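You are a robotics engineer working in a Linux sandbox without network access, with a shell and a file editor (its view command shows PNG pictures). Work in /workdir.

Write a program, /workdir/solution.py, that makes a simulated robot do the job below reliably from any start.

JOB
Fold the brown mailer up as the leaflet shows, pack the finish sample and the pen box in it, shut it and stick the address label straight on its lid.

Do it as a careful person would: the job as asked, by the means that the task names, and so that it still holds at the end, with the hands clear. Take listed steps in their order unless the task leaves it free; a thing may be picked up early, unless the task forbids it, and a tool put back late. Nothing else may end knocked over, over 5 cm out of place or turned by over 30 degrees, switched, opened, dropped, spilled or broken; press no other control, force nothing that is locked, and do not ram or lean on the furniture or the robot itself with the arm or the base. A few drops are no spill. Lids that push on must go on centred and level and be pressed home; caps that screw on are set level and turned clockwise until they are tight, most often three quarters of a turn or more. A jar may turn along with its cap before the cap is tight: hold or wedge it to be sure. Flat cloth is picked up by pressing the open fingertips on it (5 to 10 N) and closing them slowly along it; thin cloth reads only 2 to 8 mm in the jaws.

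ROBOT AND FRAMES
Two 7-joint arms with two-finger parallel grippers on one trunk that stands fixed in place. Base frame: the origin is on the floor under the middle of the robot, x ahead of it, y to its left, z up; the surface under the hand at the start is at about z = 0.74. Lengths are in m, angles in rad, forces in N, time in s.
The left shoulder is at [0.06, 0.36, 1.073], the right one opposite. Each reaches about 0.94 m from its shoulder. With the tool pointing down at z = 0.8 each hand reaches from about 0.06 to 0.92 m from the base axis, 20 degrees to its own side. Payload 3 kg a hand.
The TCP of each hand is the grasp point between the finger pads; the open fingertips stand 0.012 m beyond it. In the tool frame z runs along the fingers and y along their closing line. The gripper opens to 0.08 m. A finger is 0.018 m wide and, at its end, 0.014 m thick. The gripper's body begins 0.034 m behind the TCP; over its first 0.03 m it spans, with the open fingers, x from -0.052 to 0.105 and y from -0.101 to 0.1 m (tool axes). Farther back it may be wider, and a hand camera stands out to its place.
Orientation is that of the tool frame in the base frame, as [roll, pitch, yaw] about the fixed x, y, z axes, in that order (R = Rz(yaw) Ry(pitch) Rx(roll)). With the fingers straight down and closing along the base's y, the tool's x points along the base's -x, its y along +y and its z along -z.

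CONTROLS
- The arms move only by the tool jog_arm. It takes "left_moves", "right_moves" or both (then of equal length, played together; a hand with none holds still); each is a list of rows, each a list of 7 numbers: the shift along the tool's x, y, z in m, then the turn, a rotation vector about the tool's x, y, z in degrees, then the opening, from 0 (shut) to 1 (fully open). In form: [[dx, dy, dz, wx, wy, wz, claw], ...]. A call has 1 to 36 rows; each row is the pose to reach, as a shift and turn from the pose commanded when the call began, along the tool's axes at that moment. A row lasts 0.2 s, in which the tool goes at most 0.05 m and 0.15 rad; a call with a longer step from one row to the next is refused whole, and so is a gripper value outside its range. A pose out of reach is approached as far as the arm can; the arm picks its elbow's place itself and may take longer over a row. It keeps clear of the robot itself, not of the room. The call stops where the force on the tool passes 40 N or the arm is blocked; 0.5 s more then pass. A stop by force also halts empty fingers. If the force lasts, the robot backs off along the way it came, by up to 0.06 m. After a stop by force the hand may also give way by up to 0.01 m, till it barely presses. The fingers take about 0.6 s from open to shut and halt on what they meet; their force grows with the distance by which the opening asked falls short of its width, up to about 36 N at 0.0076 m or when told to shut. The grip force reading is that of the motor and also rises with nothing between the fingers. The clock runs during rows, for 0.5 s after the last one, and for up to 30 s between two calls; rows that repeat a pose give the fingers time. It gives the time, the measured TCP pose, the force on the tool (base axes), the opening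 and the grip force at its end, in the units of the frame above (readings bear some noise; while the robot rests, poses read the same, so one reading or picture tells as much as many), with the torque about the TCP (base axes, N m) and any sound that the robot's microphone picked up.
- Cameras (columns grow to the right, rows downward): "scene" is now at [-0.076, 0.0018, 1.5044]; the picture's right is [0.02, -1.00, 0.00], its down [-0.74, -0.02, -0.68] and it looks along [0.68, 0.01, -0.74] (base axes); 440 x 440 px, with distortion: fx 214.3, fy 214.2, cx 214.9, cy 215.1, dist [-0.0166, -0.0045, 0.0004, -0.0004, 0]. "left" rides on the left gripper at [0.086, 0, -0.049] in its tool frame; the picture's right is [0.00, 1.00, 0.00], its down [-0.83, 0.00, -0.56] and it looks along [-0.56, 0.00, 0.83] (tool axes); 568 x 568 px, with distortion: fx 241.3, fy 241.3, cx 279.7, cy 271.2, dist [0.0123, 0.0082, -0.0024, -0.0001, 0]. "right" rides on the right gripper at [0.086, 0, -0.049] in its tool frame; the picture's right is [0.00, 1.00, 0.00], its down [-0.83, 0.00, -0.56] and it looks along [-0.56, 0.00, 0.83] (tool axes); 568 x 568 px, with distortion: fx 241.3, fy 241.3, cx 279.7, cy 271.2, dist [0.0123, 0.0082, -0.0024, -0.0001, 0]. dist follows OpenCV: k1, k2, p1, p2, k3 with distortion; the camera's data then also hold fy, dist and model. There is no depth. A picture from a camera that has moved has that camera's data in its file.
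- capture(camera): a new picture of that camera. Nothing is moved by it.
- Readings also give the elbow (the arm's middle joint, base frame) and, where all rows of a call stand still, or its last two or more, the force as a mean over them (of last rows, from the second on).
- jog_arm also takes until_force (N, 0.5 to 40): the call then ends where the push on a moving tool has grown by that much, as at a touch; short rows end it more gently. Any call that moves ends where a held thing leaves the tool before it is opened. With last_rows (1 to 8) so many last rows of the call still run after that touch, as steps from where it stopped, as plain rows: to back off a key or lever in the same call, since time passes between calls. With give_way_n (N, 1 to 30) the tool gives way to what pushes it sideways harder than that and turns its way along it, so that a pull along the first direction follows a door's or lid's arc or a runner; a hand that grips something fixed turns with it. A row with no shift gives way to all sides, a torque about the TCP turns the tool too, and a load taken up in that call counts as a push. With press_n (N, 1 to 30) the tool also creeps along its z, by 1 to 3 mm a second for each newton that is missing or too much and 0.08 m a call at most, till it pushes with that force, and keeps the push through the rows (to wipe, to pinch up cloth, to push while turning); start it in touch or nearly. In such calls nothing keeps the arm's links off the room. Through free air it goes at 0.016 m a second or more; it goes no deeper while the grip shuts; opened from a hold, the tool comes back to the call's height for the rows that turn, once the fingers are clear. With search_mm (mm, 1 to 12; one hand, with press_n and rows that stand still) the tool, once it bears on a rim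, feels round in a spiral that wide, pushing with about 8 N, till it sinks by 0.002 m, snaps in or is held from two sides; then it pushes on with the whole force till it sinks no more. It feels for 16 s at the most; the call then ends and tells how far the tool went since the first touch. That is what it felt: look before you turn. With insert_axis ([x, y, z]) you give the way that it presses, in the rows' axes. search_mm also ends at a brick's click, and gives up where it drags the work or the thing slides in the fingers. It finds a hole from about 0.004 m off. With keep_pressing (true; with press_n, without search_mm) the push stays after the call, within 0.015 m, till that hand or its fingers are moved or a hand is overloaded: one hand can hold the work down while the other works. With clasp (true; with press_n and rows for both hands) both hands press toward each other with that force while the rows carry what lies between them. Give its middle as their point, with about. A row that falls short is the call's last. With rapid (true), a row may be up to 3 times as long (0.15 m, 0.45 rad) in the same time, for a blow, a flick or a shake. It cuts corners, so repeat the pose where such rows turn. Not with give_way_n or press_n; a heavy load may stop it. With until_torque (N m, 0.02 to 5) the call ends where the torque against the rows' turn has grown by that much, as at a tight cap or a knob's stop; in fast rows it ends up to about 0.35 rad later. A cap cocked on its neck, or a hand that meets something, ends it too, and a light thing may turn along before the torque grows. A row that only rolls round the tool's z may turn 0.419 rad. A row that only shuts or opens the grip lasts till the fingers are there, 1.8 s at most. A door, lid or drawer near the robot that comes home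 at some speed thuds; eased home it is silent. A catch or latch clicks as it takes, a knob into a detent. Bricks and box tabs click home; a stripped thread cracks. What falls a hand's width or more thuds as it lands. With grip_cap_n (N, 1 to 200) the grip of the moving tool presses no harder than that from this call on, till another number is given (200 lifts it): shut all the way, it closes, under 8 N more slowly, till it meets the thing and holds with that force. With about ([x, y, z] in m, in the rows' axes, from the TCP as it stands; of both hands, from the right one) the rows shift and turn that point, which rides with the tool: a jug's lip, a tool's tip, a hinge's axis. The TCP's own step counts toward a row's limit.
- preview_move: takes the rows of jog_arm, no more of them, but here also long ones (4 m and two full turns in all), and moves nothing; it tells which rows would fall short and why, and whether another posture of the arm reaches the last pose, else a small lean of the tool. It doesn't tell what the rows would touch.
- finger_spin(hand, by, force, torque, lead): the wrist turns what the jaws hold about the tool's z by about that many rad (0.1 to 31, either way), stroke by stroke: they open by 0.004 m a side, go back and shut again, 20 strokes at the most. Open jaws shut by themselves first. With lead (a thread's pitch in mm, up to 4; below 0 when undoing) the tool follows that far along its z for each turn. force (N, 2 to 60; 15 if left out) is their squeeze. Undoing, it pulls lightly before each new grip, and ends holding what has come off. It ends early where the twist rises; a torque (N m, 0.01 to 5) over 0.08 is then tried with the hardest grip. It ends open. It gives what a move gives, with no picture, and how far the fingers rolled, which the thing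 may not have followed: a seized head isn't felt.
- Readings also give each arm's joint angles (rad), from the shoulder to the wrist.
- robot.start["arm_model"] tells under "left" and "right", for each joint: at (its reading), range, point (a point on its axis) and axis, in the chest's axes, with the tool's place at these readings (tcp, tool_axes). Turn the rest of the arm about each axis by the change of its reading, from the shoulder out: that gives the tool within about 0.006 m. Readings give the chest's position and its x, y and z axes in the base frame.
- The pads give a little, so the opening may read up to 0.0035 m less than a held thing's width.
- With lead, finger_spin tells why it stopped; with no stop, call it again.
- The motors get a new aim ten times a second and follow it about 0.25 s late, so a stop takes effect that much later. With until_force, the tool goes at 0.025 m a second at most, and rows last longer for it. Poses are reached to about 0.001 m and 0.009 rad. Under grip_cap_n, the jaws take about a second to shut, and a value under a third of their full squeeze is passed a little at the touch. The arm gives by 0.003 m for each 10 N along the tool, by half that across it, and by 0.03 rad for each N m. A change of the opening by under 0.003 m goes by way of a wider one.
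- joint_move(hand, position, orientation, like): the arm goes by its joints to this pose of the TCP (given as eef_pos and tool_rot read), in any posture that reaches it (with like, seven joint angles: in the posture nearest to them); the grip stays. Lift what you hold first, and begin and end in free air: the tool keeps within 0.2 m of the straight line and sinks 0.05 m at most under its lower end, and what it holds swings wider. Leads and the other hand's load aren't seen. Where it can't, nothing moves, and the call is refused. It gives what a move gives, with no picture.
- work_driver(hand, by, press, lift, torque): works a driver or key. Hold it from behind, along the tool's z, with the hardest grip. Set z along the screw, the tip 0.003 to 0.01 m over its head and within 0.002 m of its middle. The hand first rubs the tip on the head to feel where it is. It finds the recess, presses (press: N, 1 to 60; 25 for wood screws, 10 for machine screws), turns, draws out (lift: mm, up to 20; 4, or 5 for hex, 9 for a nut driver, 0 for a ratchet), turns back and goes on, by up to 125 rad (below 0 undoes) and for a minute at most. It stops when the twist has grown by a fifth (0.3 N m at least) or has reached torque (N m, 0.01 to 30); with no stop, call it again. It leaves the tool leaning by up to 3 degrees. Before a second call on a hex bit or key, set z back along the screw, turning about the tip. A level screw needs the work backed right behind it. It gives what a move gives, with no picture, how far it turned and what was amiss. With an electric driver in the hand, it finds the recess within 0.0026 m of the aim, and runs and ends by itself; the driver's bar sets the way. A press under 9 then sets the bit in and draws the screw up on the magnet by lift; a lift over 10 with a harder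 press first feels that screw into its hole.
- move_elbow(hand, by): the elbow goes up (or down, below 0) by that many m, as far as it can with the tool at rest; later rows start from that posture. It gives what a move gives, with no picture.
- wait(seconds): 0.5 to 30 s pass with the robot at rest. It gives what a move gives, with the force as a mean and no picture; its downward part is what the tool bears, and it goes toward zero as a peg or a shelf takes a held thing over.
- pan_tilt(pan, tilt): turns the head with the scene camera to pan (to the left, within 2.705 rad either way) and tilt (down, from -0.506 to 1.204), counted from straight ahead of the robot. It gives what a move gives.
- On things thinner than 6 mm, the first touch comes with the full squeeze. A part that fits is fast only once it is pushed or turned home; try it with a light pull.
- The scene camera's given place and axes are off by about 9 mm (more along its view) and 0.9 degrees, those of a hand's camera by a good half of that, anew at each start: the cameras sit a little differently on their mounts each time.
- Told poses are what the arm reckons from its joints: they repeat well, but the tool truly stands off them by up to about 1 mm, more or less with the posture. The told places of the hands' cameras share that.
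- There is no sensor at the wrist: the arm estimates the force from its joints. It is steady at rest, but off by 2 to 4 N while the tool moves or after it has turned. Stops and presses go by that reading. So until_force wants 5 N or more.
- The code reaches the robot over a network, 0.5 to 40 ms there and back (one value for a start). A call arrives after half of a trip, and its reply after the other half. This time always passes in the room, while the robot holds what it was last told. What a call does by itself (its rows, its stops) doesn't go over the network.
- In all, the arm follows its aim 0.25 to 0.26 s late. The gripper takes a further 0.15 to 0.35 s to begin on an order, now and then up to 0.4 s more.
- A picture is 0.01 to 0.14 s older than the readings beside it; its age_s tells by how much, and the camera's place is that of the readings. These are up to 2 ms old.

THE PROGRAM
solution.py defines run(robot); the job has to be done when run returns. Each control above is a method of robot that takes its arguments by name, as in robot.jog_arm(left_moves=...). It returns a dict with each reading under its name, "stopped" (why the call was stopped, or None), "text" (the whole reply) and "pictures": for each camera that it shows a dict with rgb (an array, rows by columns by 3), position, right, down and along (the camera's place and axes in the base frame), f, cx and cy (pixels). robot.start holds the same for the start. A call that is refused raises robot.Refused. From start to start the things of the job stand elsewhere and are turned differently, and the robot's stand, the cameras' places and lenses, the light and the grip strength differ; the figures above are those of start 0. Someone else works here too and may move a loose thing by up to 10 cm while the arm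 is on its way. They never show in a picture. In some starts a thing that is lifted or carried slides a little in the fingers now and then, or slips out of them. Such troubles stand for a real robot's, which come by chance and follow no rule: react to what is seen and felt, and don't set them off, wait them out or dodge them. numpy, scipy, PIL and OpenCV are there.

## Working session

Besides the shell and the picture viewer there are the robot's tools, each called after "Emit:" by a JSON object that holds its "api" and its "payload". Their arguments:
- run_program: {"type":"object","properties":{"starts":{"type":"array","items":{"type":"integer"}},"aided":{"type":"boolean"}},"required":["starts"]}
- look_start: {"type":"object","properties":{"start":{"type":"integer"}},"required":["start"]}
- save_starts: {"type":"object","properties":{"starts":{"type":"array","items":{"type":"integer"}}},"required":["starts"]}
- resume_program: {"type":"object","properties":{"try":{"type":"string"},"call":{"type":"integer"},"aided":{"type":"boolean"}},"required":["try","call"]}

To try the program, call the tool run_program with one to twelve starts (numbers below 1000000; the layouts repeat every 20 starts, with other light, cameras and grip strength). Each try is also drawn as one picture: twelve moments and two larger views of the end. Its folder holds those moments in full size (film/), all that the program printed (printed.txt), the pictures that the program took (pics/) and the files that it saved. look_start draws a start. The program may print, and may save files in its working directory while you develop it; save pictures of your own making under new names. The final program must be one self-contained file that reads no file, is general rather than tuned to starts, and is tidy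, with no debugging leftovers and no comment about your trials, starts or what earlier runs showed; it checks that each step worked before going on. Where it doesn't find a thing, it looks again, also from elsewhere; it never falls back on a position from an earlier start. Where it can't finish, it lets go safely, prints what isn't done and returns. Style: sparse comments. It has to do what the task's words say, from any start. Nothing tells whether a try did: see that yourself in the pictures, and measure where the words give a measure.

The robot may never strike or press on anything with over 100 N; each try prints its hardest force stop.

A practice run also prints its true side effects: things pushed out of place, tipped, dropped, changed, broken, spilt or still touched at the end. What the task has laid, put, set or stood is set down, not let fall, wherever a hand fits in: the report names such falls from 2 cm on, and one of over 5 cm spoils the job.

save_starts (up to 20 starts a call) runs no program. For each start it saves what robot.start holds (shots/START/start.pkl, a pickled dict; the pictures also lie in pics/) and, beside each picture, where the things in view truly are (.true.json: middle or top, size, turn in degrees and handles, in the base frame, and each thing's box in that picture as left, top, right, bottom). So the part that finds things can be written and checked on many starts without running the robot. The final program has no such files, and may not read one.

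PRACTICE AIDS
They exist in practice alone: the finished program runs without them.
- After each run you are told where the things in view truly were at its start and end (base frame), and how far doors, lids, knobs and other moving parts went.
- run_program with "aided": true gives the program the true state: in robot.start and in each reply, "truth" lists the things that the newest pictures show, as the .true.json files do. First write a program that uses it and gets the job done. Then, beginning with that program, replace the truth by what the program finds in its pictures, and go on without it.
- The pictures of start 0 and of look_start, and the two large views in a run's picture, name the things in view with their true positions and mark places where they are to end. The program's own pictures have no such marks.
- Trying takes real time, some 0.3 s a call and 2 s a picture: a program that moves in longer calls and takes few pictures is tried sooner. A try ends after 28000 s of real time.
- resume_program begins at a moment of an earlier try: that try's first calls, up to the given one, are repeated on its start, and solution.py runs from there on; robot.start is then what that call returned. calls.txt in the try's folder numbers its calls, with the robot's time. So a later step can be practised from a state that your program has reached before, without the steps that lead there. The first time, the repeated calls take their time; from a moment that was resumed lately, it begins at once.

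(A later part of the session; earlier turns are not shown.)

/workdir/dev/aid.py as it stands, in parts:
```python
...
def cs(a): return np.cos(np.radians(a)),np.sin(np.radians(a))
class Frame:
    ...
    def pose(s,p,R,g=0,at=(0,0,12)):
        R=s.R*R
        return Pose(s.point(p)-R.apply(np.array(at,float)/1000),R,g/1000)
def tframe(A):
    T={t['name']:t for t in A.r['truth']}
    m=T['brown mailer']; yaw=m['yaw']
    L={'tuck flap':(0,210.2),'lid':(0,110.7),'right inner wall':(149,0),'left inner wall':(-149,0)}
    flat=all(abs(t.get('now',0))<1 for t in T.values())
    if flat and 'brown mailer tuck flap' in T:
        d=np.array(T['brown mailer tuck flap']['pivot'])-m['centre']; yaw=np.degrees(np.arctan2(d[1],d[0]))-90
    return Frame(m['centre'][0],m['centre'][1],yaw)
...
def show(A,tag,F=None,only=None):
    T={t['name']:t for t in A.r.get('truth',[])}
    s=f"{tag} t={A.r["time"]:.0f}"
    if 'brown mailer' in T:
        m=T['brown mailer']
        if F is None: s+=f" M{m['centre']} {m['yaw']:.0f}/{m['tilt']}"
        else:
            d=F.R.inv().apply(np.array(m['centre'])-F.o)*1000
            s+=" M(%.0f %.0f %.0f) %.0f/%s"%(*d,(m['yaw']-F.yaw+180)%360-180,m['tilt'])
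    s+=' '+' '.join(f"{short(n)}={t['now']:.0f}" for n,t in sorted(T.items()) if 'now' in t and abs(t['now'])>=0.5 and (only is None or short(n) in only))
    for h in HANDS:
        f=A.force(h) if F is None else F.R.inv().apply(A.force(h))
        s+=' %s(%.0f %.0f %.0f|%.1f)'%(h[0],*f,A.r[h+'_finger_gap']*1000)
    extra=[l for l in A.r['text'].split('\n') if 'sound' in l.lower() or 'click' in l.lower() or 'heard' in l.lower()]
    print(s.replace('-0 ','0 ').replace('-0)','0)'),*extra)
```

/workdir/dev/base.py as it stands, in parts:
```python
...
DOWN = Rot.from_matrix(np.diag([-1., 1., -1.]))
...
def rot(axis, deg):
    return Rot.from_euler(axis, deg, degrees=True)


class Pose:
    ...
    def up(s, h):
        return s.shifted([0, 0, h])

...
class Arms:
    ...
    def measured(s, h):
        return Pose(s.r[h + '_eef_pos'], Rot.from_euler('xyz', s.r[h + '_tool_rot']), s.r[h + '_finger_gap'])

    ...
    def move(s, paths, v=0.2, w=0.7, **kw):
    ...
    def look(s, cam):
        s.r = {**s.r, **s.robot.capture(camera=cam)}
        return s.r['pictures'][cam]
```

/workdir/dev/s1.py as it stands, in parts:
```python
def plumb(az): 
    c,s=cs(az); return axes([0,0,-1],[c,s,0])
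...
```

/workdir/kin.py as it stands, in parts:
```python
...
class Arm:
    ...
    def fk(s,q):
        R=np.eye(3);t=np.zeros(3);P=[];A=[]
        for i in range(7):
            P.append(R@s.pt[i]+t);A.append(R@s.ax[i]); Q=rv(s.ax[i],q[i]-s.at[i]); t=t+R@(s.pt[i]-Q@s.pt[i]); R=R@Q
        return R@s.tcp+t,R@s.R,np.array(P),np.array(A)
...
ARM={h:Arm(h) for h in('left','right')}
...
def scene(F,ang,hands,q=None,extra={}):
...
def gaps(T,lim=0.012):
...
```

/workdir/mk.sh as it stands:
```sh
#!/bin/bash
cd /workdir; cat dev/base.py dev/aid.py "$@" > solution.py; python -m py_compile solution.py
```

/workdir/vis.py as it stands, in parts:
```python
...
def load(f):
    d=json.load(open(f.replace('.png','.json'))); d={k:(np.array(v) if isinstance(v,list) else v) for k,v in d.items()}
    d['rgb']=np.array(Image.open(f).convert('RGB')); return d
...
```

Emit:
{"api": "run_program", "payload": {"starts": [0,4], "aided": true}}

```text
start 0: the program ran to its end; ended at 47 s after 37 calls; force stops 3, the hardest at 40 N; side effects: none; picture: runs/012_start0/film.png
truly, at the start (base frame, m): brown mailer middle [0.529, 0.032, 0.741], turned -169.0 degrees; finish sample middle [0.499, 0.256, 0.748], turned -172.0 degrees; brown mailer inside top [0.53, 0.028, 0.743], turned -169.0 degrees; pen box middle [0.533, 0.404, 0.748], turned 164.0 degrees; address label middle [0.674, -0.309, 0.815], turned -107.0 degrees; brown mailer tuck flap middle [0.576, -0.199, 0.741], turned to -0.0 degrees (shut 90.0, open 0.0); brown mailer lid middle [0.561, -0.125, 0.741], turned to -0.0 degrees (shut 90.0, open 0.0); brown mailer right lid wing middle [0.47, -0.144, 0.741], turned to 0.0 degrees (shut 90.0, open 0.0); brown mailer left lid wing middle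 [0.653, -0.106, 0.741], turned to 0.0 degrees (shut 90.0, open 0.0); brown mailer back wall middle [0.546, -0.047, 0.741], turned to -0.0 degrees (shut 90.0, open 0.0); brown mailer right back ear middle [0.445, -0.066, 0.741], turned to 0.0 degrees (shut 90.0, open 0.0); label feeder middle [0.715, -0.322, 0.777], turned -107.0 degrees; brown mailer left back ear middle [0.646, -0.025, 0.741], turned to 0.0 degrees (shut 90.0, open 0.0); brown mailer right outer wall middle [0.419, 0.01, 0.741], turned to -0.0 degrees (shut 90.0, open 0.0); brown mailer right wall top middle [0.386, 0.003, 0.741], turned to -0.0 degrees (shut 90.0, open 0.0); brown mailer left outer wall middle [0.64, 0.055, 0.741], turned to -0.0 degrees (shut 90.0, open 0.0)
truly, at the end (base frame, m): brown mailer middle [0.537, -0.006, 0.741], turned -170.0 degrees; finish sample middle [0.499, 0.256, 0.748], turned -172.0 degrees; brown mailer inside top [0.538, -0.01, 0.743], turned -170.0 degrees; pen box middle [0.533, 0.404, 0.748], turned 164.0 degrees; address label middle [0.674, -0.309, 0.815], turned -107.0 degrees; brown mailer back wall middle [0.552, -0.085, 0.741], turned to -0.0 degrees (shut 90.0, open 0.0); brown mailer lid middle [0.566, -0.163, 0.742], turned to 0.0 degrees (shut 90.0, open 0.0); brown mailer left back ear middle [0.652, -0.065, 0.742], turned to 0.4 degrees (shut 90.0, open 0.0); brown mailer right back ear middle [0.45, -0.102, 0.742], turned to 0.8 degrees (shut 90.0, open 0.0); brown mailer left lid wing middle [0.658, -0.147, 0.742], turned to 0.3 degrees (shut 90.0, open 0.0); brown mailer right lid wing middle [0.474, -0.181, 0.742], turned to 0.4 degrees (shut 90.0, open 0.0); brown mailer left outer wall middle [0.648, 0.015, 0.742], turned to 0.0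 degrees (shut 90.0, open 0.0); brown mailer right outer wall middle [0.426, -0.026, 0.742], turned to 0.1 degrees (shut 90.0, open 0.0); brown mailer tuck flap middle [0.58, -0.238, 0.742], turned to 0.0 degrees (shut 90.0, open 0.0); brown mailer front wall middle [0.522, 0.074, 0.742], turned to 0.1 degrees (shut 90.0, open 0.0); brown mailer left wall top middle [0.68, 0.021, 0.742], turned to 0.0 degrees (shut 90.0, open 0.0)
truly, parts that move: brown mailer tuck flap turns from 90 (shut) to 0 (open) degrees: -0 at the start, -0 to -0 on the way, 0 at the end; brown mailer lid turns from 90 (shut) to 0 (open) degrees: -0 at the start, -0 to 0.3 on the way, 0 at the end; brown mailer right lid wing turns from 90 (shut) to 0 (open) degrees: 0 at the start, 0 to 0.4 on the way, 0.4 at the end; brown mailer left lid wing turns from 90 (shut) to 0 (open) degrees: 0 at the start, 0 to 0.3 on the way, 0.3 at the end; brown mailer back wall turns from 90 (shut) to 0 (open) degrees: -0 at the start, -0 to 0.2 on the way, -0 at the end; brown mailer right back ear turns from 90 (shut) to 0 (open) degrees: 0 at the start, 0 to 0.8 on the way, 0.8 at the end; brown mailer left back ear turns from 90 (shut) to 0 (open) degrees: 0 at the start, 0 to 0.4 on the way, 0.4 at the end; brown mailer right outer wall turns from 90 (shut) to 0 (open) degrees: -0 at the start, -0 to 0.1 on the way, 0.1 at the end
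STOP 6.9 stopped in row 2 (right hand): the force on the tool passed its limit at 40 N (the readings are from after the stop); the commanded pose is now the measured one
(0, 80) 0 1 0.05 0 [0. 0.] 0.0 [0.9 0.8 3.4] [ 0.8 -1.2 -0.4]
(0, 80) 0 -3 0.05 0 [  1. -35.] -0.3 [-3.2 -3.8 14.1] [ 0.6  4.5 12.4]
STOP 15.8 stopped in row 4 (right hand): the force on the tool passed its limit at 40 N (the readings are from after the stop); the commanded pose is now the measured one
(0, 80) 76 1 0.05 0 [ 1. 13.] -0.3 [-0.7 -1.5  4.1] [ 1.5 -0.7 -0.7]
(0, 80) 76 -3 0.05 0 [  1. -31.] 0.3 [-1.3 -3.8 12.6] [ 0.7  4.5 11.6]
(0, 80) 76 -1 0.015 0 [ 0. 34.] 0.0 [-1.5 -1.9  9.2] [ 1.8 -4.9 10.5]
(0, 80) 76 -1 0.15 0 [  1. -27.] 0.3 [-1.1 -2.7  8.8] [1.2 1.9 7.1]
STOP 37.2 stopped in row 4 (right hand): the force on the tool passed its limit at 40 N (the readings are from after the stop); the commanded pose is now the measured one
(0, 20) 76 -1 0.05 0 [ 0. 10.] 0.0 [ 1.3 -2.3  7.4] [ 0.2 -1.5  0.3]
(0, 80) 76 -1 0.05 20 [5. 2.] -4.2 [ 0.  -2.6  8.8] [ 0.  -1.6  9.6]
(0, 80) 76 -5 0.05 20 [-3. -2.] 3.0 [-3.4 -4.8 16.8] [-1.1  0.2 16.8]

start 4: the program ran to its end; ended at 51 s after 37 calls; force stops 0; side effects: parcel right inner is still touched; picture: runs/012_start4/film.png
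truly, at the start (base frame, m): brown mailer middle [0.389, 0.091, 0.741], turned -73.0 degrees; finish sample middle [0.409, 0.392, 0.748], turned -152.0 degrees; brown mailer inside top [0.393, 0.092, 0.743], turned -73.0 degrees; pen box middle [0.626, 0.314, 0.748], turned 13.0 degrees; address label middle [0.594, -0.272, 0.815], turned -68.0 degrees; brown mailer right back ear middle [0.495, 0.015, 0.741], turned to 0.0 degrees (shut 90.0, open 0.0); brown mailer right wall top middle [0.431, -0.049, 0.741], turned to -0.0 degrees (shut 90.0, open 0.0); brown mailer right inner wall middle [0.44, -0.08, 0.741], turned to -0.0 degrees (shut 90.0, open 0.0); brown mailer right outer wall middle [0.421, -0.018, 0.741], turned to -0.0 degrees (shut 90.0, open 0.0); brown mailer right lid wing middle [0.57, 0.047, 0.741], turned to 0.0 degrees (shut 90.0, open 0.0); brown mailer right front ear middle [0.342, -0.03, 0.741], turned to -0.0 degrees (shut 90.0, open 0.0); brown mailer back wall middle [0.467, 0.114, 0.741], turned to -0.0 degrees (shut 90.0, open 0.0); brown mailer left lid wing middle [0.517, 0.226, 0.741], turned to 0.0 degrees (shut 90.0, open 0.0); brown mailer lid middle [0.543, 0.136, 0.741], turned to -0.0 degrees (shut 90.0, open 0.0); brown mailer left back ear middle [0.436, 0.212, 0.741], turned to 0.0 degrees (shut 90.0, open 0.0); brown mailer front wall middle [0.312, 0.068, 0.741], turned to 0.0 degrees (shut 90.0, open 0.0)
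truly, at the end (base frame, m): brown mailer middle [0.39, 0.091, 0.742], turned -73.0 degrees; finish sample middle [0.409, 0.392, 0.748], turned -152.0 degrees; brown mailer inside top [0.394, 0.092, 0.743], turned -73.0 degrees; pen box middle [0.626, 0.314, 0.748], turned 13.0 degrees; address label middle [0.594, -0.272, 0.815], turned -68.0 degrees; brown mailer right inner wall middle [0.44, -0.079, 0.741], turned to 0.3 degrees (shut 90.0, open 0.0); brown mailer right wall top middle [0.431, -0.049, 0.741], turned to -0.2 degrees (shut 90.0, open 0.0); brown mailer right outer wall middle [0.422, -0.017, 0.741], turned to -0.0 degrees (shut 90.0, open 0.0); brown mailer right back ear middle [0.495, 0.016, 0.742], turned to 0.0 degrees (shut 90.0, open 0.0); brown mailer right front ear middle [0.343, -0.03, 0.742], turned to 0.0 degrees (shut 90.0, open 0.0); brown mailer right lid wing middle [0.57, 0.047, 0.742], turned to 0.0 degrees (shut 90.0, open 0.0); brown mailer back wall middle [0.468, 0.114, 0.742], turned to 0.0 degrees (shut 90.0, open 0.0); brown mailer front wall middle [0.312, 0.068, 0.742], turned to 0.0 degrees (shut 90.0, open 0.0); brown mailer lid middle [0.544, 0.137, 0.742], turned to -0.0 degrees (shut 90.0, open 0.0); label feeder middle [0.634, -0.256, 0.777], turned -68.0 degrees; brown mailer left outer wall middle [0.357, 0.199, 0.742], turned to 0.0 degrees (shut 90.0, open 0.0)
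truly, parts that move: brown mailer right back ear turns from 90 (shut) to 0 (open) degrees: 0 at the start, 0 to 0 on the way, 0 at the end; brown mailer right wall top turns from 90 (shut) to 0 (open) degrees: -0 at the start, -0.2 to -0 on the way, -0.2 at the end; brown mailer right inner wall turns from 90 (shut) to 0 (open) degrees: -0 at the start, -0 to 0.3 on the way, 0.3 at the end; brown mailer right outer wall turns from 90 (shut) to 0 (open) degrees: -0 at the start, -0 to -0 on the way, -0 at the end; brown mailer right lid wing turns from 90 (shut) to 0 (open) degrees: 0 at the start, 0 to 0 on the way, 0 at the end; brown mailer right front ear turns from 90 (shut) to 0 (open) degrees: -0 at the start, -0 to -0 on the way, 0 at the end; brown mailer back wall turns from 90 (shut) to 0 (open) degrees: -0 at the start, -0 to -0 on the way, 0 at the end; brown mailer left lid wing turns from 90 (shut) to 0 (open) degrees: 0 at the start, 0 to 0 on the way, 0 at the end
push t=8 M(0 0 1) 0/0  l(1 1 2|80.1) r(-5 -9 21|50.0)
45 t=9 M(0 0 1) 0/0  l(3 1 0|80.1) r(-5 -9 21|50.0)
90 t=10 M(0 0 1) 0/0  l(3 1 -0|80.1) r(-5 -9 21|50.0)
155 t=10 M(0 0 1) 0/0  l(3 1 0|80.1) r(-5 -9 21|50.0)
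free t=18 M(0 0 1) 0/0  l(2 2 1|80.1) r(-5 -9 20|50.0)
push t=23 M(0 1 1) 0/0  l(5 0 0|80.1) r(-5 -6 20|50.0)
30 t=24 M(0 1 1) 0/0  l(2 2 2|80.1) r(-5 -6 21|50.0)
70 t=26 M(0 1 1) 0/0  l(1 1 1|20.3) r(-5 -7 21|50.0)
grip t=28 M(0 1 1) 0/0  l(3 1 2|0.0) r(-5 -7 21|50.0)
30 t=29 M(0 1 1) 0/0  l(2 1 1|0.0) r(-5 -6 19|50.0)
60 t=35 M(0 1 2) 0/0  l(1 1 0|0.0) r(-3 -10 24|66.1)
90 t=37 M(0 1 2) 0/0  l(4 2 1|0.0) r(-3 -9 23|66.1)
120 t=39 M(0 1 2) 0/0  l(5 3 2|0.0) r(-3 -9 24|66.1)
140 t=40 M(0 1 2) 0/0  l(6 5 1|0.0) r(-3 -9 24|66.1)
150 t=41 M(0 1 2) 0/0  l(5 5 3|0.0) r(-4 -9 24|66.1)
held t=46 M(0 1 2) 0/0  l(5 5 1|0.0) r(-3 -10 24|66.1)
back t=49 M(0 1 2) 0/0  l(3 1 2|0.0) r(-3 -11 25|66.5)
free t=51 M(0 1 2) 0/0  l(2 3 -0|49.7) r(-3 -9 23|66.5)
```

```bash
cd /workdir && python - <<'E'
s=open('dev/aid.py').read()
s=s.replace("""A.r[h+'_finger_gap']*1000)
""","""A.r[h+'_finger_gap']*1000)
        if F is not None:
            m=A.measured(h); s+='e(%.1f %.1f %.1f/%.1f)'%(*F.R.inv().apply(m.p-A.cmd[h].p)*1000,np.degrees((m.R*A.cmd[h].R.inv()).magnitude()))
""")
open('dev/aid.py','w').write(s)
E
cat > dev/e3.py <<'E'
def run(robot):
    A=Arms(robot); A.look('scene'); F=tframe(A); print(F.o,F.yaw)
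    h='left'; R0=plumb(180); sgn=np.sign(R0.apply([0,1,0])[1])
    def P(a,r,lean=-2):
        c,s=cs(a); return F.pose([-25,-51.5-r*c-1.5*s,1.5+r*s-1.5*c],rot('x',-lean)*R0,80,(0,sgn*54,12))
    H=F.pose([50,0,-4],rot('y',18)*plumb(0),50,(8.8,0,12))
    A.move({h:P(0,65,2).up(0.1),'right':H.up(0.1)},v=0.24,w=0.74); show(A,'up',F)
    A.move({h:P(0,65,2).up(0.005),'right':H.up(0.012)}); show(A,'near',F)
    A.move({h:P(0,65,2).up(-0.001),'right':H},v=0.015); show(A,'down',F);A.look('left')
    for r in (58,56,54,52):
        A.move({h:[P(0,r,2).up(-0.001)]},v=0.015); show(A,r,F); A.look('left')
    print(A.r['text'])
E
./mk.sh dev/s1.py dev/e3.py
```

```text
(no output)
```

Emit:
{"api": "run_program", "payload": {"starts": [4], "aided": true}}

```text
start 4: the program ran to its end; ended at 10 s after 13 calls; force stops 0; side effects: parcel is still touched; picture: runs/013_start4/film.png
truly, at the start (base frame, m): brown mailer middle [0.389, 0.091, 0.741], turned -73.0 degrees; finish sample middle [0.409, 0.392, 0.748], turned -152.0 degrees; brown mailer inside top [0.393, 0.092, 0.743], turned -73.0 degrees; pen box middle [0.626, 0.314, 0.748], turned 13.0 degrees; address label middle [0.594, -0.272, 0.815], turned -68.0 degrees; brown mailer right back ear middle [0.495, 0.015, 0.741], turned to 0.0 degrees (shut 90.0, open 0.0); brown mailer right wall top middle [0.431, -0.049, 0.741], turned to -0.0 degrees (shut 90.0, open 0.0); brown mailer right inner wall middle [0.44, -0.08, 0.741], turned to -0.0 degrees (shut 90.0, open 0.0); brown mailer right outer wall middle [0.421, -0.018, 0.741], turned to -0.0 degrees (shut 90.0, open 0.0); brown mailer right lid wing middle [0.57, 0.047, 0.741], turned to 0.0 degrees (shut 90.0, open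 0.0); brown mailer right front ear middle [0.342, -0.03, 0.741], turned to -0.0 degrees (shut 90.0, open 0.0); brown mailer back wall middle [0.467, 0.114, 0.741], turned to -0.0 degrees (shut 90.0, open 0.0); brown mailer left lid wing middle [0.517, 0.226, 0.741], turned to 0.0 degrees (shut 90.0, open 0.0); brown mailer lid middle [0.543, 0.136, 0.741], turned to -0.0 degrees (shut 90.0, open 0.0); brown mailer left back ear middle [0.436, 0.212, 0.741], turned to 0.0 degrees (shut 90.0, open 0.0); brown mailer front wall middle [0.312, 0.068, 0.741], turned to 0.0 degrees (shut 90.0, open 0.0)
truly, at the end (base frame, m): brown mailer middle [0.389, 0.091, 0.741], turned -73.0 degrees; finish sample middle [0.409, 0.392, 0.748], turned -152.0 degrees; brown mailer inside top [0.393, 0.092, 0.743], turned -73.0 degrees; pen box middle [0.626, 0.314, 0.748], turned 13.0 degrees; address label middle [0.594, -0.272, 0.815], turned -68.0 degrees; brown mailer right outer wall middle [0.421, -0.018, 0.741], turned to 0.0 degrees (shut 90.0, open 0.0); brown mailer front wall middle [0.312, 0.068, 0.742], turned to 0.0 degrees (shut 90.0, open 0.0); brown mailer back wall middle [0.467, 0.114, 0.741], turned to 0.0 degrees (shut 90.0, open 0.0); brown mailer right back ear middle [0.495, 0.015, 0.741], turned to 0.0 degrees (shut 90.0, open 0.0); brown mailer right front ear middle [0.342, -0.03, 0.742], turned to 0.0 degrees (shut 90.0, open 0.0); brown mailer left front ear middle [0.284, 0.166, 0.742], turned to 0.0 degrees (shut 90.0, open 0.0); brown mailer right wall top middle [0.431, -0.049, 0.742], turned to -0.0 degrees (shut 90.0, open 0.0); brown mailer right inner wall middle [0.44, -0.08, 0.742], turned to -0.0 degrees (shut 90.0, open 0.0); brown mailer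 left outer wall middle [0.357, 0.199, 0.741], turned to -0.0 degrees (shut 90.0, open 0.0); brown mailer lid middle [0.543, 0.136, 0.742], turned to -0.0 degrees (shut 90.0, open 0.0); brown mailer left back ear middle [0.436, 0.212, 0.742], turned to -0.0 degrees (shut 90.0, open 0.0)
truly, parts that move: brown mailer right back ear turns from 90 (shut) to 0 (open) degrees: 0 at the start, 0 to 0 on the way, 0 at the end; brown mailer right wall top turns from 90 (shut) to 0 (open) degrees: -0 at the start, -0 to -0 on the way, -0 at the end; brown mailer right inner wall turns from 90 (shut) to 0 (open) degrees: -0 at the start, -0 to -0 on the way, -0 at the end; brown mailer right outer wall turns from 90 (shut) to 0 (open) degrees: -0 at the start, -0 to -0 on the way, 0 at the end; brown mailer right lid wing turns from 90 (shut) to 0 (open) degrees: 0 at the start, 0 to 0 on the way, 0 at the end; brown mailer right front ear turns from 90 (shut) to 0 (open) degrees: -0 at the start, -0 to -0 on the way, 0 at the end; brown mailer back wall turns from 90 (shut) to 0 (open) degrees: -0 at the start, -0 to -0 on the way, 0 at the end; brown mailer left lid wing turns from 90 (shut) to 0 (open) degrees: 0 at the start, 0 to 0 on the way, 0 at the end
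[0.389 0.091 0.74 ] -73.0
up t=4 M(0 0 1) 0/0  l(3 1 2|80.1)e(-11.7 19.9 11.3/4.0) r(-5 -4 3|50.0)e(0.5 0.0 0.4/0.2)
near t=6 M(0 0 1) 0/0  l(4 2 3|80.1)e(-11.2 19.0 11.6/3.9) r(-7 -4 4|50.0)e(-0.7 -0.1 0.8/0.3)
down t=7 M(0 0 1) 0/0  l(1 0 2|80.1)e(-11.7 19.2 11.6/4.0) r(-5 -8 21|50.0)e(0.3 0.2 7.0/0.1)
58 t=8 M(0 0 1) 0/0  l(2 1 3|80.1)e(-11.7 12.1 11.6/4.0) r(-5 -8 22|50.0)e(0.3 0.3 7.0/0.2)
56 t=9 M(0 0 1) 0/0  l(1 1 3|80.1)e(-11.7 10.1 11.5/4.0) r(-5 -8 22|50.0)e(0.3 0.3 7.0/0.2)
54 t=9 M(0 0 1) 0/0  l(1 0 2|80.1)e(-11.8 8.1 11.5/4.0) r(-5 -8 21|50.0)e(0.2 0.3 7.0/0.2)
52 t=10 M(0 0 1) 0/0  l(2 0 3|80.1)e(-11.8 6.1 11.5/4.0) r(-5 -8 21|50.0)e(0.2 0.3 7.0/0.2)
taken
```

```bash
cd /workdir && cat >> dev/aid.py <<'E'
def rowsof(A,h,Ps):
    inv=A.cmd[h].R.inv()
    return [[*map(float,inv.apply(P.p-A.cmd[h].p)),*map(float,(inv*P.R).as_rotvec(degrees=True)),float(np.clip(P.g/0.08,0,1))] for P in Ps]
def prev(A,paths):
    return A.robot.preview_move(**{h+'_moves':rowsof(A,h,[p] if isinstance(p,Pose) else p) for h,p in paths.items()})
E
cat > dev/e3.py <<'E'
def run(robot):
    A=Arms(robot); A.look('scene'); F=tframe(A); print(F.o,F.yaw)
    h='left'; R0=plumb(180); sgn=np.sign(R0.apply([0,1,0])[1])
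    def P(a,r,lean=-2):
        c,s=cs(a); return F.pose([-25,-51.5-r*c-1.5*s,1.5+r*s-1.5*c],rot('x',-lean)*R0,80,(0,sgn*54,12))
    H=F.pose([50,0,-4],rot('y',18)*plumb(0),50,(8.8,0,12))
    r=prev(A,{h:P(0,65,2).up(0.1),'right':H.up(0.1)}); print({k:v for k,v in r.items() if k!='truth'})
    print(prev(A,{h:P(0,65,2).up(0.01),'right':Pose([0.4,-0.4,1],DOWN)})['text'])
    A.move({h:P(0,65,2).up(0.1),'right':H.up(0.1)},v=0.24,w=0.74); print(A.r['text'],[k for k in A.r])
E
./mk.sh dev/s1.py dev/e3.py
```

```text
(no output)
```

Emit:
{"api": "run_program", "payload": {"starts": [4], "aided": true}}

```text
start 4: the program ran to its end; ended at 5 s after 4 calls; force stops 0; side effects: none; picture: runs/014_start4/film.png
truly, at the start (base frame, m): brown mailer middle [0.389, 0.091, 0.741], turned -73.0 degrees; finish sample middle [0.409, 0.392, 0.748], turned -152.0 degrees; brown mailer inside top [0.393, 0.092, 0.743], turned -73.0 degrees; pen box middle [0.626, 0.314, 0.748], turned 13.0 degrees; address label middle [0.594, -0.272, 0.815], turned -68.0 degrees; brown mailer right back ear middle [0.495, 0.015, 0.741], turned to 0.0 degrees (shut 90.0, open 0.0); brown mailer right wall top middle [0.431, -0.049, 0.741], turned to -0.0 degrees (shut 90.0, open 0.0); brown mailer right inner wall middle [0.44, -0.08, 0.741], turned to -0.0 degrees (shut 90.0, open 0.0); brown mailer right outer wall middle [0.421, -0.018, 0.741], turned to -0.0 degrees (shut 90.0, open 0.0); brown mailer right lid wing middle [0.57, 0.047, 0.741], turned to 0.0 degrees (shut 90.0, open 0.0); brown mailer right front ear middle [0.342, -0.03, 0.741], turned to -0.0 degrees (shut 90.0, open 0.0); brown mailer back wall middle [0.467, 0.114, 0.741], turned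 to -0.0 degrees (shut 90.0, open 0.0); brown mailer left lid wing middle [0.517, 0.226, 0.741], turned to 0.0 degrees (shut 90.0, open 0.0); brown mailer lid middle [0.543, 0.136, 0.741], turned to -0.0 degrees (shut 90.0, open 0.0); brown mailer left back ear middle [0.436, 0.212, 0.741], turned to 0.0 degrees (shut 90.0, open 0.0); brown mailer front wall middle [0.312, 0.068, 0.741], turned to 0.0 degrees (shut 90.0, open 0.0)
truly, at the end (base frame, m): brown mailer middle [0.389, 0.091, 0.741], turned -73.0 degrees; finish sample middle [0.409, 0.392, 0.748], turned -152.0 degrees; brown mailer inside top [0.393, 0.092, 0.743], turned -73.0 degrees; pen box middle [0.626, 0.314, 0.748], turned 13.0 degrees; address label middle [0.594, -0.272, 0.815], turned -68.0 degrees; brown mailer right outer wall middle [0.421, -0.018, 0.741], turned to -0.0 degrees (shut 90.0, open 0.0); brown mailer front wall middle [0.312, 0.068, 0.741], turned to 0.0 degrees (shut 90.0, open 0.0); brown mailer back wall middle [0.467, 0.114, 0.741], turned to -0.0 degrees (shut 90.0, open 0.0); brown mailer right back ear middle [0.495, 0.015, 0.741], turned to 0.0 degrees (shut 90.0, open 0.0); brown mailer right front ear middle [0.342, -0.03, 0.741], turned to -0.0 degrees (shut 90.0, open 0.0); brown mailer right wall top middle [0.431, -0.049, 0.741], turned to -0.0 degrees (shut 90.0, open 0.0); brown mailer left front ear middle [0.284, 0.166, 0.741], turned to -0.0 degrees (shut 90.0, open 0.0); brown mailer right inner wall middle [0.44, -0.08, 0.741], turned to -0.0 degrees (shut 90.0, open 0.0); brown mailer left outer wall middle [0.357, 0.199, 0.741], turned to -0.0 degrees (shut 90.0, open 0.0); brown mailer lid middle [0.543, 0.136, 0.741], turned to -0.0 degrees (shut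 90.0, open 0.0); brown mailer left back ear middle [0.436, 0.212, 0.741], turned to 0.0 degrees (shut 90.0, open 0.0)
truly, parts that move: brown mailer right back ear turns from 90 (shut) to 0 (open) degrees: 0 at the start, 0 to 0 on the way, 0 at the end; brown mailer right wall top turns from 90 (shut) to 0 (open) degrees: -0 at the start, -0 to -0 on the way, -0 at the end; brown mailer right inner wall turns from 90 (shut) to 0 (open) degrees: -0 at the start, -0 to -0 on the way, -0 at the end; brown mailer right outer wall turns from 90 (shut) to 0 (open) degrees: -0 at the start, -0 to -0 on the way, -0 at the end; brown mailer right lid wing turns from 90 (shut) to 0 (open) degrees: 0 at the start, 0 to 0 on the way, 0 at the end; brown mailer right front ear turns from 90 (shut) to 0 (open) degrees: -0 at the start, -0 to -0 on the way, -0 at the end; brown mailer back wall turns from 90 (shut) to 0 (open) degrees: -0 at the start, -0 to -0 on the way, -0 at the end; brown mailer left lid wing turns from 90 (shut) to 0 (open) degrees: 0 at the start, 0 to 0 on the way, 0 at the end
[0.389 0.091 0.74 ] -73.0
{'stopped': None, 'text': 'left hand would fall short: row 1 (row 1: the arm would meet the other arm; short by 0.026 m and 0.07 rad; another posture of the arm reaches the last pose)', 'left hand would fall short': 'row 1 (row 1: the arm would meet the other arm; short by 0.026 m and 0.07 rad; another posture of the arm reaches the last pose)', 'pictures': {}}
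every row is in reach
time: 4.6
left_eef_pos: [0.2343, 0.0815, 0.8645]
left_tool_rot: [-3.108, -0.002, 1.941]
left_ft_force: [2.2, -2.0, 1.8]
left_wrist_torque: [0.28, -0.06, 0.09]
left_finger_gap: 0.0801
left_finger_force: 0.2
left_joint angles: [0.675, -0.194, 0.389, 2.939, 0.272, 0.4, -0.393]
left_elbow: [0.0522, 0.3271, 1.398]
left hand out of reach, approached as far as the arm can: row 13 (row 13: the arm would meet the other arm; short by 0.025 m and 0.07 rad)
right_eef_pos: [0.4018, 0.0477, 0.8509]
right_tool_rot: [-3.14, 0.314, -1.278]
right_ft_force: [-4.8, 3.7, 3.2]
right_wrist_torque: [-0.13, -0.38, -0.33]
right_finger_gap: 0.05
right_finger_force: 0.0
right_joint angles: [0.276, 0.353, 0.559, 2.386, 0.298, 0.311, -1.349]
right_elbow: [0.2159, -0.2701, 1.3449]
left joints allow a turn about the tool's z of: [3.491, -2.967]
right joints allow a turn about the tool's z of: [0.0, -3.316]
chest position: [-0.0, 0.0001, 1.073]
chest axes: [[1.0, 0.0, 0.0], [0.0, 1.0, 0.0], [0.0, 0.0, 1.0]]
head pan, tilt: [0.084, 0.864] ['stopped', 'text', 'time', 'left_eef_pos', 'left_tool_rot', 'left_ft_force', 'left_wrist_torque', 'left_finger_gap', 'left_finger_force', 'left_joint angles', 'left_elbow', 'left hand out of reach, approached as far as the arm can', 'right_eef_pos', 'right_tool_rot', 'right_ft_force', 'right_wrist_torque', 'right_finger_gap', 'right_finger_force', 'right_joint angles', 'right_elbow', "left joints allow a turn about the tool's z of", "right joints allow a turn about the tool's z of", 'chest position', 'chest axes', 'head pan, tilt', 'truth', 'pictures']
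```

```bash
cd /workdir && cat > dev/e3.py <<'E'
def run(robot):
    import re,pickle
    A=Arms(robot); F=Frame(0.45,0.0,-90); out=[]
    rng=np.random.default_rng(0)
    for k,(RR,g) in enumerate(((plumb(0),0),(plumb(-90),0),(rot('y',45)*plumb(180),0),(rot('y',20)*plumb(0),80))):
        PR=F.pose([0,0,250],RR,g)
        A.move({'left':F.pose([-330,0,250],plumb(-120),g),'right':F.pose([100,0,250],plumb(-90),g)},v=0.24,w=0.74)
        A.move({'right':PR},v=0.24,w=0.74); print('err',A.measured('right').p-PR.p)
        for j,RL in enumerate((plumb(180),plumb(-90),rot('y',-20)*plumb(180),rot('y',-60)*plumb(180),rot('y',-60)*plumb(-1),rot('y',-30)*plumb(-90))):
            for y,z in ((0,0),(-40,0),(-80,0),(-130,0),(-190,0),(60,0),(0,60),(0,-60),(-60,60)):
                a,b=F.pose([-330,y,250+z],RL,g),F.pose([30,y,250+z],RL,g)
                t=prev(A,{'left':[a,b]})['text']
                m=re.search(r'row 2: ([^;]*); short by ([\d.]+) m',t)
                if m and 'row 1' not in t: out.append((k,j,y,z,g,m.group(1),float(m.group(2)),PR.p,PR.R.as_matrix(),b.p+[0,float(m.group(2)),0],b.R.as_matrix()))
    pickle.dump(out,open('probe.pkl','wb')); print(len(out))
E
./mk.sh dev/s1.py dev/e3.py
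```

```text
(no output)
```

Emit:
{"api": "run_program", "payload": {"starts": [4]}}

```text
start 4: the program ran to its end; ended at 23 s after 224 calls; force stops 0; side effects: none; picture: runs/015_start4/film.png
truly, at the start (base frame, m): brown mailer middle [0.389, 0.091, 0.741], turned -73.0 degrees; finish sample middle [0.409, 0.392, 0.748], turned -152.0 degrees; brown mailer inside top [0.393, 0.092, 0.743], turned -73.0 degrees; pen box middle [0.626, 0.314, 0.748], turned 13.0 degrees; address label middle [0.594, -0.272, 0.815], turned -68.0 degrees; brown mailer right back ear middle [0.495, 0.015, 0.741], turned to 0.0 degrees (shut 90.0, open 0.0); brown mailer right wall top middle [0.431, -0.049, 0.741], turned to -0.0 degrees (shut 90.0, open 0.0); brown mailer right inner wall middle [0.44, -0.08, 0.741], turned to -0.0 degrees (shut 90.0, open 0.0); brown mailer right outer wall middle [0.421, -0.018, 0.741], turned to -0.0 degrees (shut 90.0, open 0.0); brown mailer right lid wing middle [0.57, 0.047, 0.741], turned to 0.0 degrees (shut 90.0, open 0.0); brown mailer right front ear middle [0.342, -0.03, 0.741], turned to -0.0 degrees (shut 90.0, open 0.0); brown mailer back wall middle [0.467, 0.114, 0.741], turned to -0.0 degrees (shut 90.0, open 0.0); brown mailer left lid wing middle [0.517, 0.226, 0.741], turned to 0.0 degrees (shut 90.0, open 0.0); brown mailer lid middle [0.543, 0.136, 0.741], turned to -0.0 degrees (shut 90.0, open 0.0); brown mailer left back ear middle [0.436, 0.212, 0.741], turned to 0.0 degrees (shut 90.0, open 0.0); brown mailer front wall middle [0.312, 0.068, 0.741], turned to 0.0 degrees (shut 90.0, open 0.0)
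truly, at the end (base frame, m): brown mailer middle [0.389, 0.091, 0.741], turned -73.0 degrees; finish sample middle [0.409, 0.392, 0.748], turned -152.0 degrees; brown mailer inside top [0.393, 0.092, 0.743], turned -73.0 degrees; pen box middle [0.626, 0.314, 0.748], turned 13.0 degrees; address label middle [0.594, -0.272, 0.815], turned -68.0 degrees; brown mailer right outer wall middle [0.421, -0.018, 0.741], turned to -0.0 degrees (shut 90.0, open 0.0); brown mailer right back ear middle [0.495, 0.015, 0.741], turned to 0.0 degrees (shut 90.0, open 0.0); brown mailer right wall top middle [0.431, -0.049, 0.741], turned to -0.0 degrees (shut 90.0, open 0.0); brown mailer right inner wall middle [0.44, -0.08, 0.741], turned to -0.0 degrees (shut 90.0, open 0.0); brown mailer right front ear middle [0.342, -0.03, 0.741], turned to -0.0 degrees (shut 90.0, open 0.0); brown mailer back wall middle [0.467, 0.114, 0.741], turned to -0.0 degrees (shut 90.0, open 0.0); brown mailer left back ear middle [0.436, 0.212, 0.741], turned to 0.0 degrees (shut 90.0, open 0.0); brown mailer left lid wing middle [0.517, 0.226, 0.741], turned to 0.0 degrees (shut 90.0, open 0.0); brown mailer right lid wing middle [0.57, 0.047, 0.741], turned to 0.0 degrees (shut 90.0, open 0.0); brown mailer left inner wall middle [0.339, 0.261, 0.741], turned to -0.0 degrees (shut 90.0, open 0.0); brown mailer left wall top middle [0.348, 0.231, 0.741], turned to -0.0 degrees (shut 90.0, open 0.0)
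truly, parts that move: brown mailer right back ear turns from 90 (shut) to 0 (open) degrees: 0 at the start, 0 to 0 on the way, 0 at the end; brown mailer right wall top turns from 90 (shut) to 0 (open) degrees: -0 at the start, -0 to -0 on the way, -0 at the end; brown mailer right inner wall turns from 90 (shut) to 0 (open) degrees: -0 at the start, -0 to -0 on the way, -0 at the end; brown mailer right outer wall turns from 90 (shut) to 0 (open) degrees: -0 at the start, -0 to -0 on the way, -0 at the end; brown mailer right lid wing turns from 90 (shut) to 0 (open) degrees: 0 at the start, 0 to 0 on the way, 0 at the end; brown mailer right front ear turns from 90 (shut) to 0 (open) degrees: -0 at the start, -0 to -0 on the way, -0 at the end; brown mailer back wall turns from 90 (shut) to 0 (open) degrees: -0 at the start, -0 to -0 on the way, -0 at the end; brown mailer left lid wing turns from 90 (shut) to 0 (open) degrees: 0 at the start, 0 to 0 on the way, 0 at the end
err [-4.e-04 -1.e-04  1.e-04]
err [-0.0002 -0.0004  0.0002]
err [-0.0004     -0.00021472  0.00051472]
err [-0.0003     -0.00029576  0.00072369]
129
```

```bash
cd /workdir && cat > t2.py <<'E'
exec(open('dev/base.py').read());exec(open('dev/aid.py').read())
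from kin import *
out=pickle.load(open('runs/015_start4/probe.pkl','rb'))
F=Frame(0.45,0,-90); last=None
for k,j,y,z,g,why,sh,pr,Rr,pl,Rl in out:
    T=scene(F,{},{'left':Pose(pl,Rot.from_matrix(Rl),g/1000),'right':Pose(pr,Rot.from_matrix(Rr),g/1000)})
    G={a:b for a,b in gaps(T,0.06).items() if a[1][1:2]=='.'}
    a=min(G,key=G.get) if G else None
    if (k,j)!=last: print('\n',k,j,end=': '); last=(k,j)
    print(f"({y},{z}) {30-sh*1000:.0f} {'' if 'other' in why else why} {G[a]:.0f}{a[0][2:4]}/{a[1][2:4]}" if a else '-',end='; ')
E
python t2.py
```

```text
 0 0: (0,0) -94  -10sb/sb; (-40,0) -82  -7l6/l6; (-80,0) -94  13bo/sb; (-130,0) -98  24bo/sb; (60,0) -70  -11sb/bo; (0,60) -94  -6l6/l6; (0,-60) -92  -8l6/l6; (-60,60) -82  0bo/bo; 
 0 1: (0,0) -92  -44bo/sb; (-40,0) -82  -48bo/bo; (-80,0) -101  -111bo/pi; (-130,0) -99  1bo/bo; (60,0) -70  -60bo/bo; (0,60) -153  4bo/l6; (0,-60) -92  -37pi/sb; (-60,60) -112  -11bo/pi; 
 0 2: (0,0) -36  -17sb/bo; (-40,0) -26  -26sb/bo; (-80,0) -22  -30sb/bo; (-130,0) -26  0pi/l7; (60,0) -11  -41sb/bo; (0,60) -64  -11sb/l7; (0,-60) -35  -20l7/sb; (-60,60) -37  -16sb/pi; 
 0 3: -; 
 0 4: -; (0,60) -43  -14ti/sb; (-60,60) -7  -19ti/bo; 
 0 5: (0,0) -4  -67bo/bo; (-40,0) 8  -73bo/bo; (-80,0) 8  -51bo/bo; (-130,0) 8  -14sb/bo; (60,0) 15  -71bo/bo; (0,60) -104  -1bo/l6; (0,-60) 8  -51pi/bo; (-60,60) -73  -7bo/pi; 
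 1 0: (0,0) -94  -44sb/bo; (-40,0) -82  -48bo/bo; (-80,0) -94  -36bo/bo; (-130,0) -98  0l7/bo; (60,0) -70  -60bo/bo; (0,60) -94  -37sb/pi; (0,-60) -151  0sb/ti; (-60,60) -82  -37bo/pi; 
 1 1: (0,0) -92  -60bo/bo; (-40,0) -82  -35sb/bo; (-80,0) -101  -12bo/ca; (-130,0) -99  1bo/ca; (60,0) -70  -36st/bo; (0,60) -153  -38bo/pi; (0,-60) -153  -38pi/bo; (-60,60) -112  -10bo/l6; 
 1 2: (0,0) -36  -64bo/bo; (-40,0) -26  -74bo/bo; (-80,0) -22  -51bo/bo; (-130,0) -26  -2bo/bo; (60,0) -11  -70bo/bo; (0,60) -66  -37sb/pi; (0,-60) -92  -12l7/bo; (-60,60) -37  -52bo/pi; 
 1 3: (0,0) 16  -44sb/bo; (-40,0) 26  -34pi/bo; -; (0,-60) 19  -13sb/ti; 
 1 4: (0,0) 16  -42l7/bo; -; (0,60) -43  -26bo/bo; (0,-60) 19  -23ca/bo; (-60,60) -7  -51bo/bo; 
 1 5: (0,0) -4  -62bo/bo; (-40,0) 5  -41bo/st; (-80,0) 19  -31bo/ca; (-130,0) 8  -6sb/ca; (60,0) 19  -45st/bo; (0,60) -104  -31bo/pi; (0,-60) -64  -52pi/bo; (-60,60) -73  -11sb/bo; 
 2 0: (0,0) -8  -21bo/ca; (-40,0) -21  -21bo/ca; (-80,0) -19  -21bo/ca; (-130,0) 26  -19bo/bo; (0,60) -9  -21bo/ca; (0,-60) -73  -3l6/ca; (-60,60) -22  -21bo/ca; 
 2 1: (0,0) -8  -54bo/bo; (-40,0) -21  -44bo/bo; (-80,0) -19  -45bo/bo; (60,0) 26  -54bo/bo; (0,60) -19  -21bo/ca; (0,-60) -73  -24bo/ti; (-60,60) -54  0pi/bo; 
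 2 2: (0,-60) -11  -15sb/ti; 
 2 3: -; 
 2 4: -; 
 2 5: (0,60) 15  -31bo/ca; (0,-60) 19  -47bo/bo; (-60,60) -8  -4sb/ca; 
 3 0: (0,0) -37  -16bo/sb; (-40,0) -49  -4bo/sb; (-80,0) -63  10bo/sb; (-130,0) -67  20bo/sb; (60,0) -15  -37bo/sb; (0,60) -30  -25sb/l7; (0,-60) -68  -7l7/sb; (-60,60) -54  0ti/bo; 
 3 1: (0,0) -37  -63bo/bo; (-40,0) -49  -51bo/bo; (-80,0) -63  -37bo/bo; (-130,0) -67  0l7/l7; (60,0) -15  -70bo/bo; (0,60) -91  -13bo/l7; (0,-60) -68  -37pi/sb; (-60,60) -73  -9bo/bo; 
 3 2: (0,0) 19  -47bo/sb; (-80,0) 8  -37bo/sb; (-130,0) 6  -6bo/bo; (0,60) 8  -37sb/l7; (0,-60) 8  -37l7/sb; (-60,60) -4  -22fi/sb; 
 3 3: -; 
 3 4: -; (0,60) 17  -20ti/bo; (-60,60) 15  -22fi/sb; 
 3 5: (0,0) 8  -52bo/bo; (-40,0) 10  -53bo/bo; (-80,0) 24  -49bo/bo; (0,60) -39  -16ti/sb; (0,-60) 26  -39pi/bo; (-60,60) -37  -6ti/bo; 
```

```bash
cd /workdir && cat > t3.py <<'E'
from kin import *
np.set_printoptions(precision=3,suppress=True)
for h,q in (('left',[0.675, -0.194, 0.389, 2.939, 0.272, 0.4, -0.393]),('right',[0.276, 0.353, 0.559, 2.386, 0.298, 0.311, -1.349])):
    t,R,P,A=ARM[h].fk(np.array(q)); print(t); print(np.c_[P,A,ARM[h].rng])
E
python t3.py; ls runs/014_start4/film
```

```text
[0.235 0.081 0.865]
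[[ 0.06   0.36   1.073  0.     0.    -1.    -2.862  2.862]
 [ 0.06   0.36   1.073  0.625  0.781  0.    -1.728  1.728]
 [ 0.012  0.398  1.383  0.151 -0.12  -0.981 -2.862  2.862]
 [ 0.051  0.327  1.398  0.869  0.49   0.073  0.105  3.037]
 [ 0.18   0.147  1.073 -0.242  0.292  0.925 -2.862  2.862]
 [ 0.18   0.147  1.073  0.721  0.693 -0.03  -0.576  3.124]
 [ 0.238  0.082  0.965  0.03   0.012  0.999 -3.648  2.077]]
[0.402 0.048 0.851]
[[ 0.06  -0.36   1.073  0.     0.     1.    -2.862  2.862]
 [ 0.06  -0.36   1.073 -0.273  0.962  0.    -1.728  1.728]
 [ 0.165 -0.33   1.37   0.333  0.094  0.938 -2.862  2.862]
 [ 0.216 -0.27   1.345 -0.71   0.68   0.183  0.105  3.037]
 [ 0.343 -0.056  1.041  0.184  0.43  -0.884 -2.862  2.862]
 [ 0.343 -0.056  1.041 -0.479  0.824  0.302 -0.576  3.124]
 [ 0.41   0.018  0.946 -0.088  0.297 -0.951 -3.648  2.077]]
00_0s.png
01_0s.png
02_0s.png
03_0s.png
04_0s.png
05_0s.png
06_0s.png
07_0s.png
08_0s.png
09_5s.png
10_5s.png
11_5s.png
```

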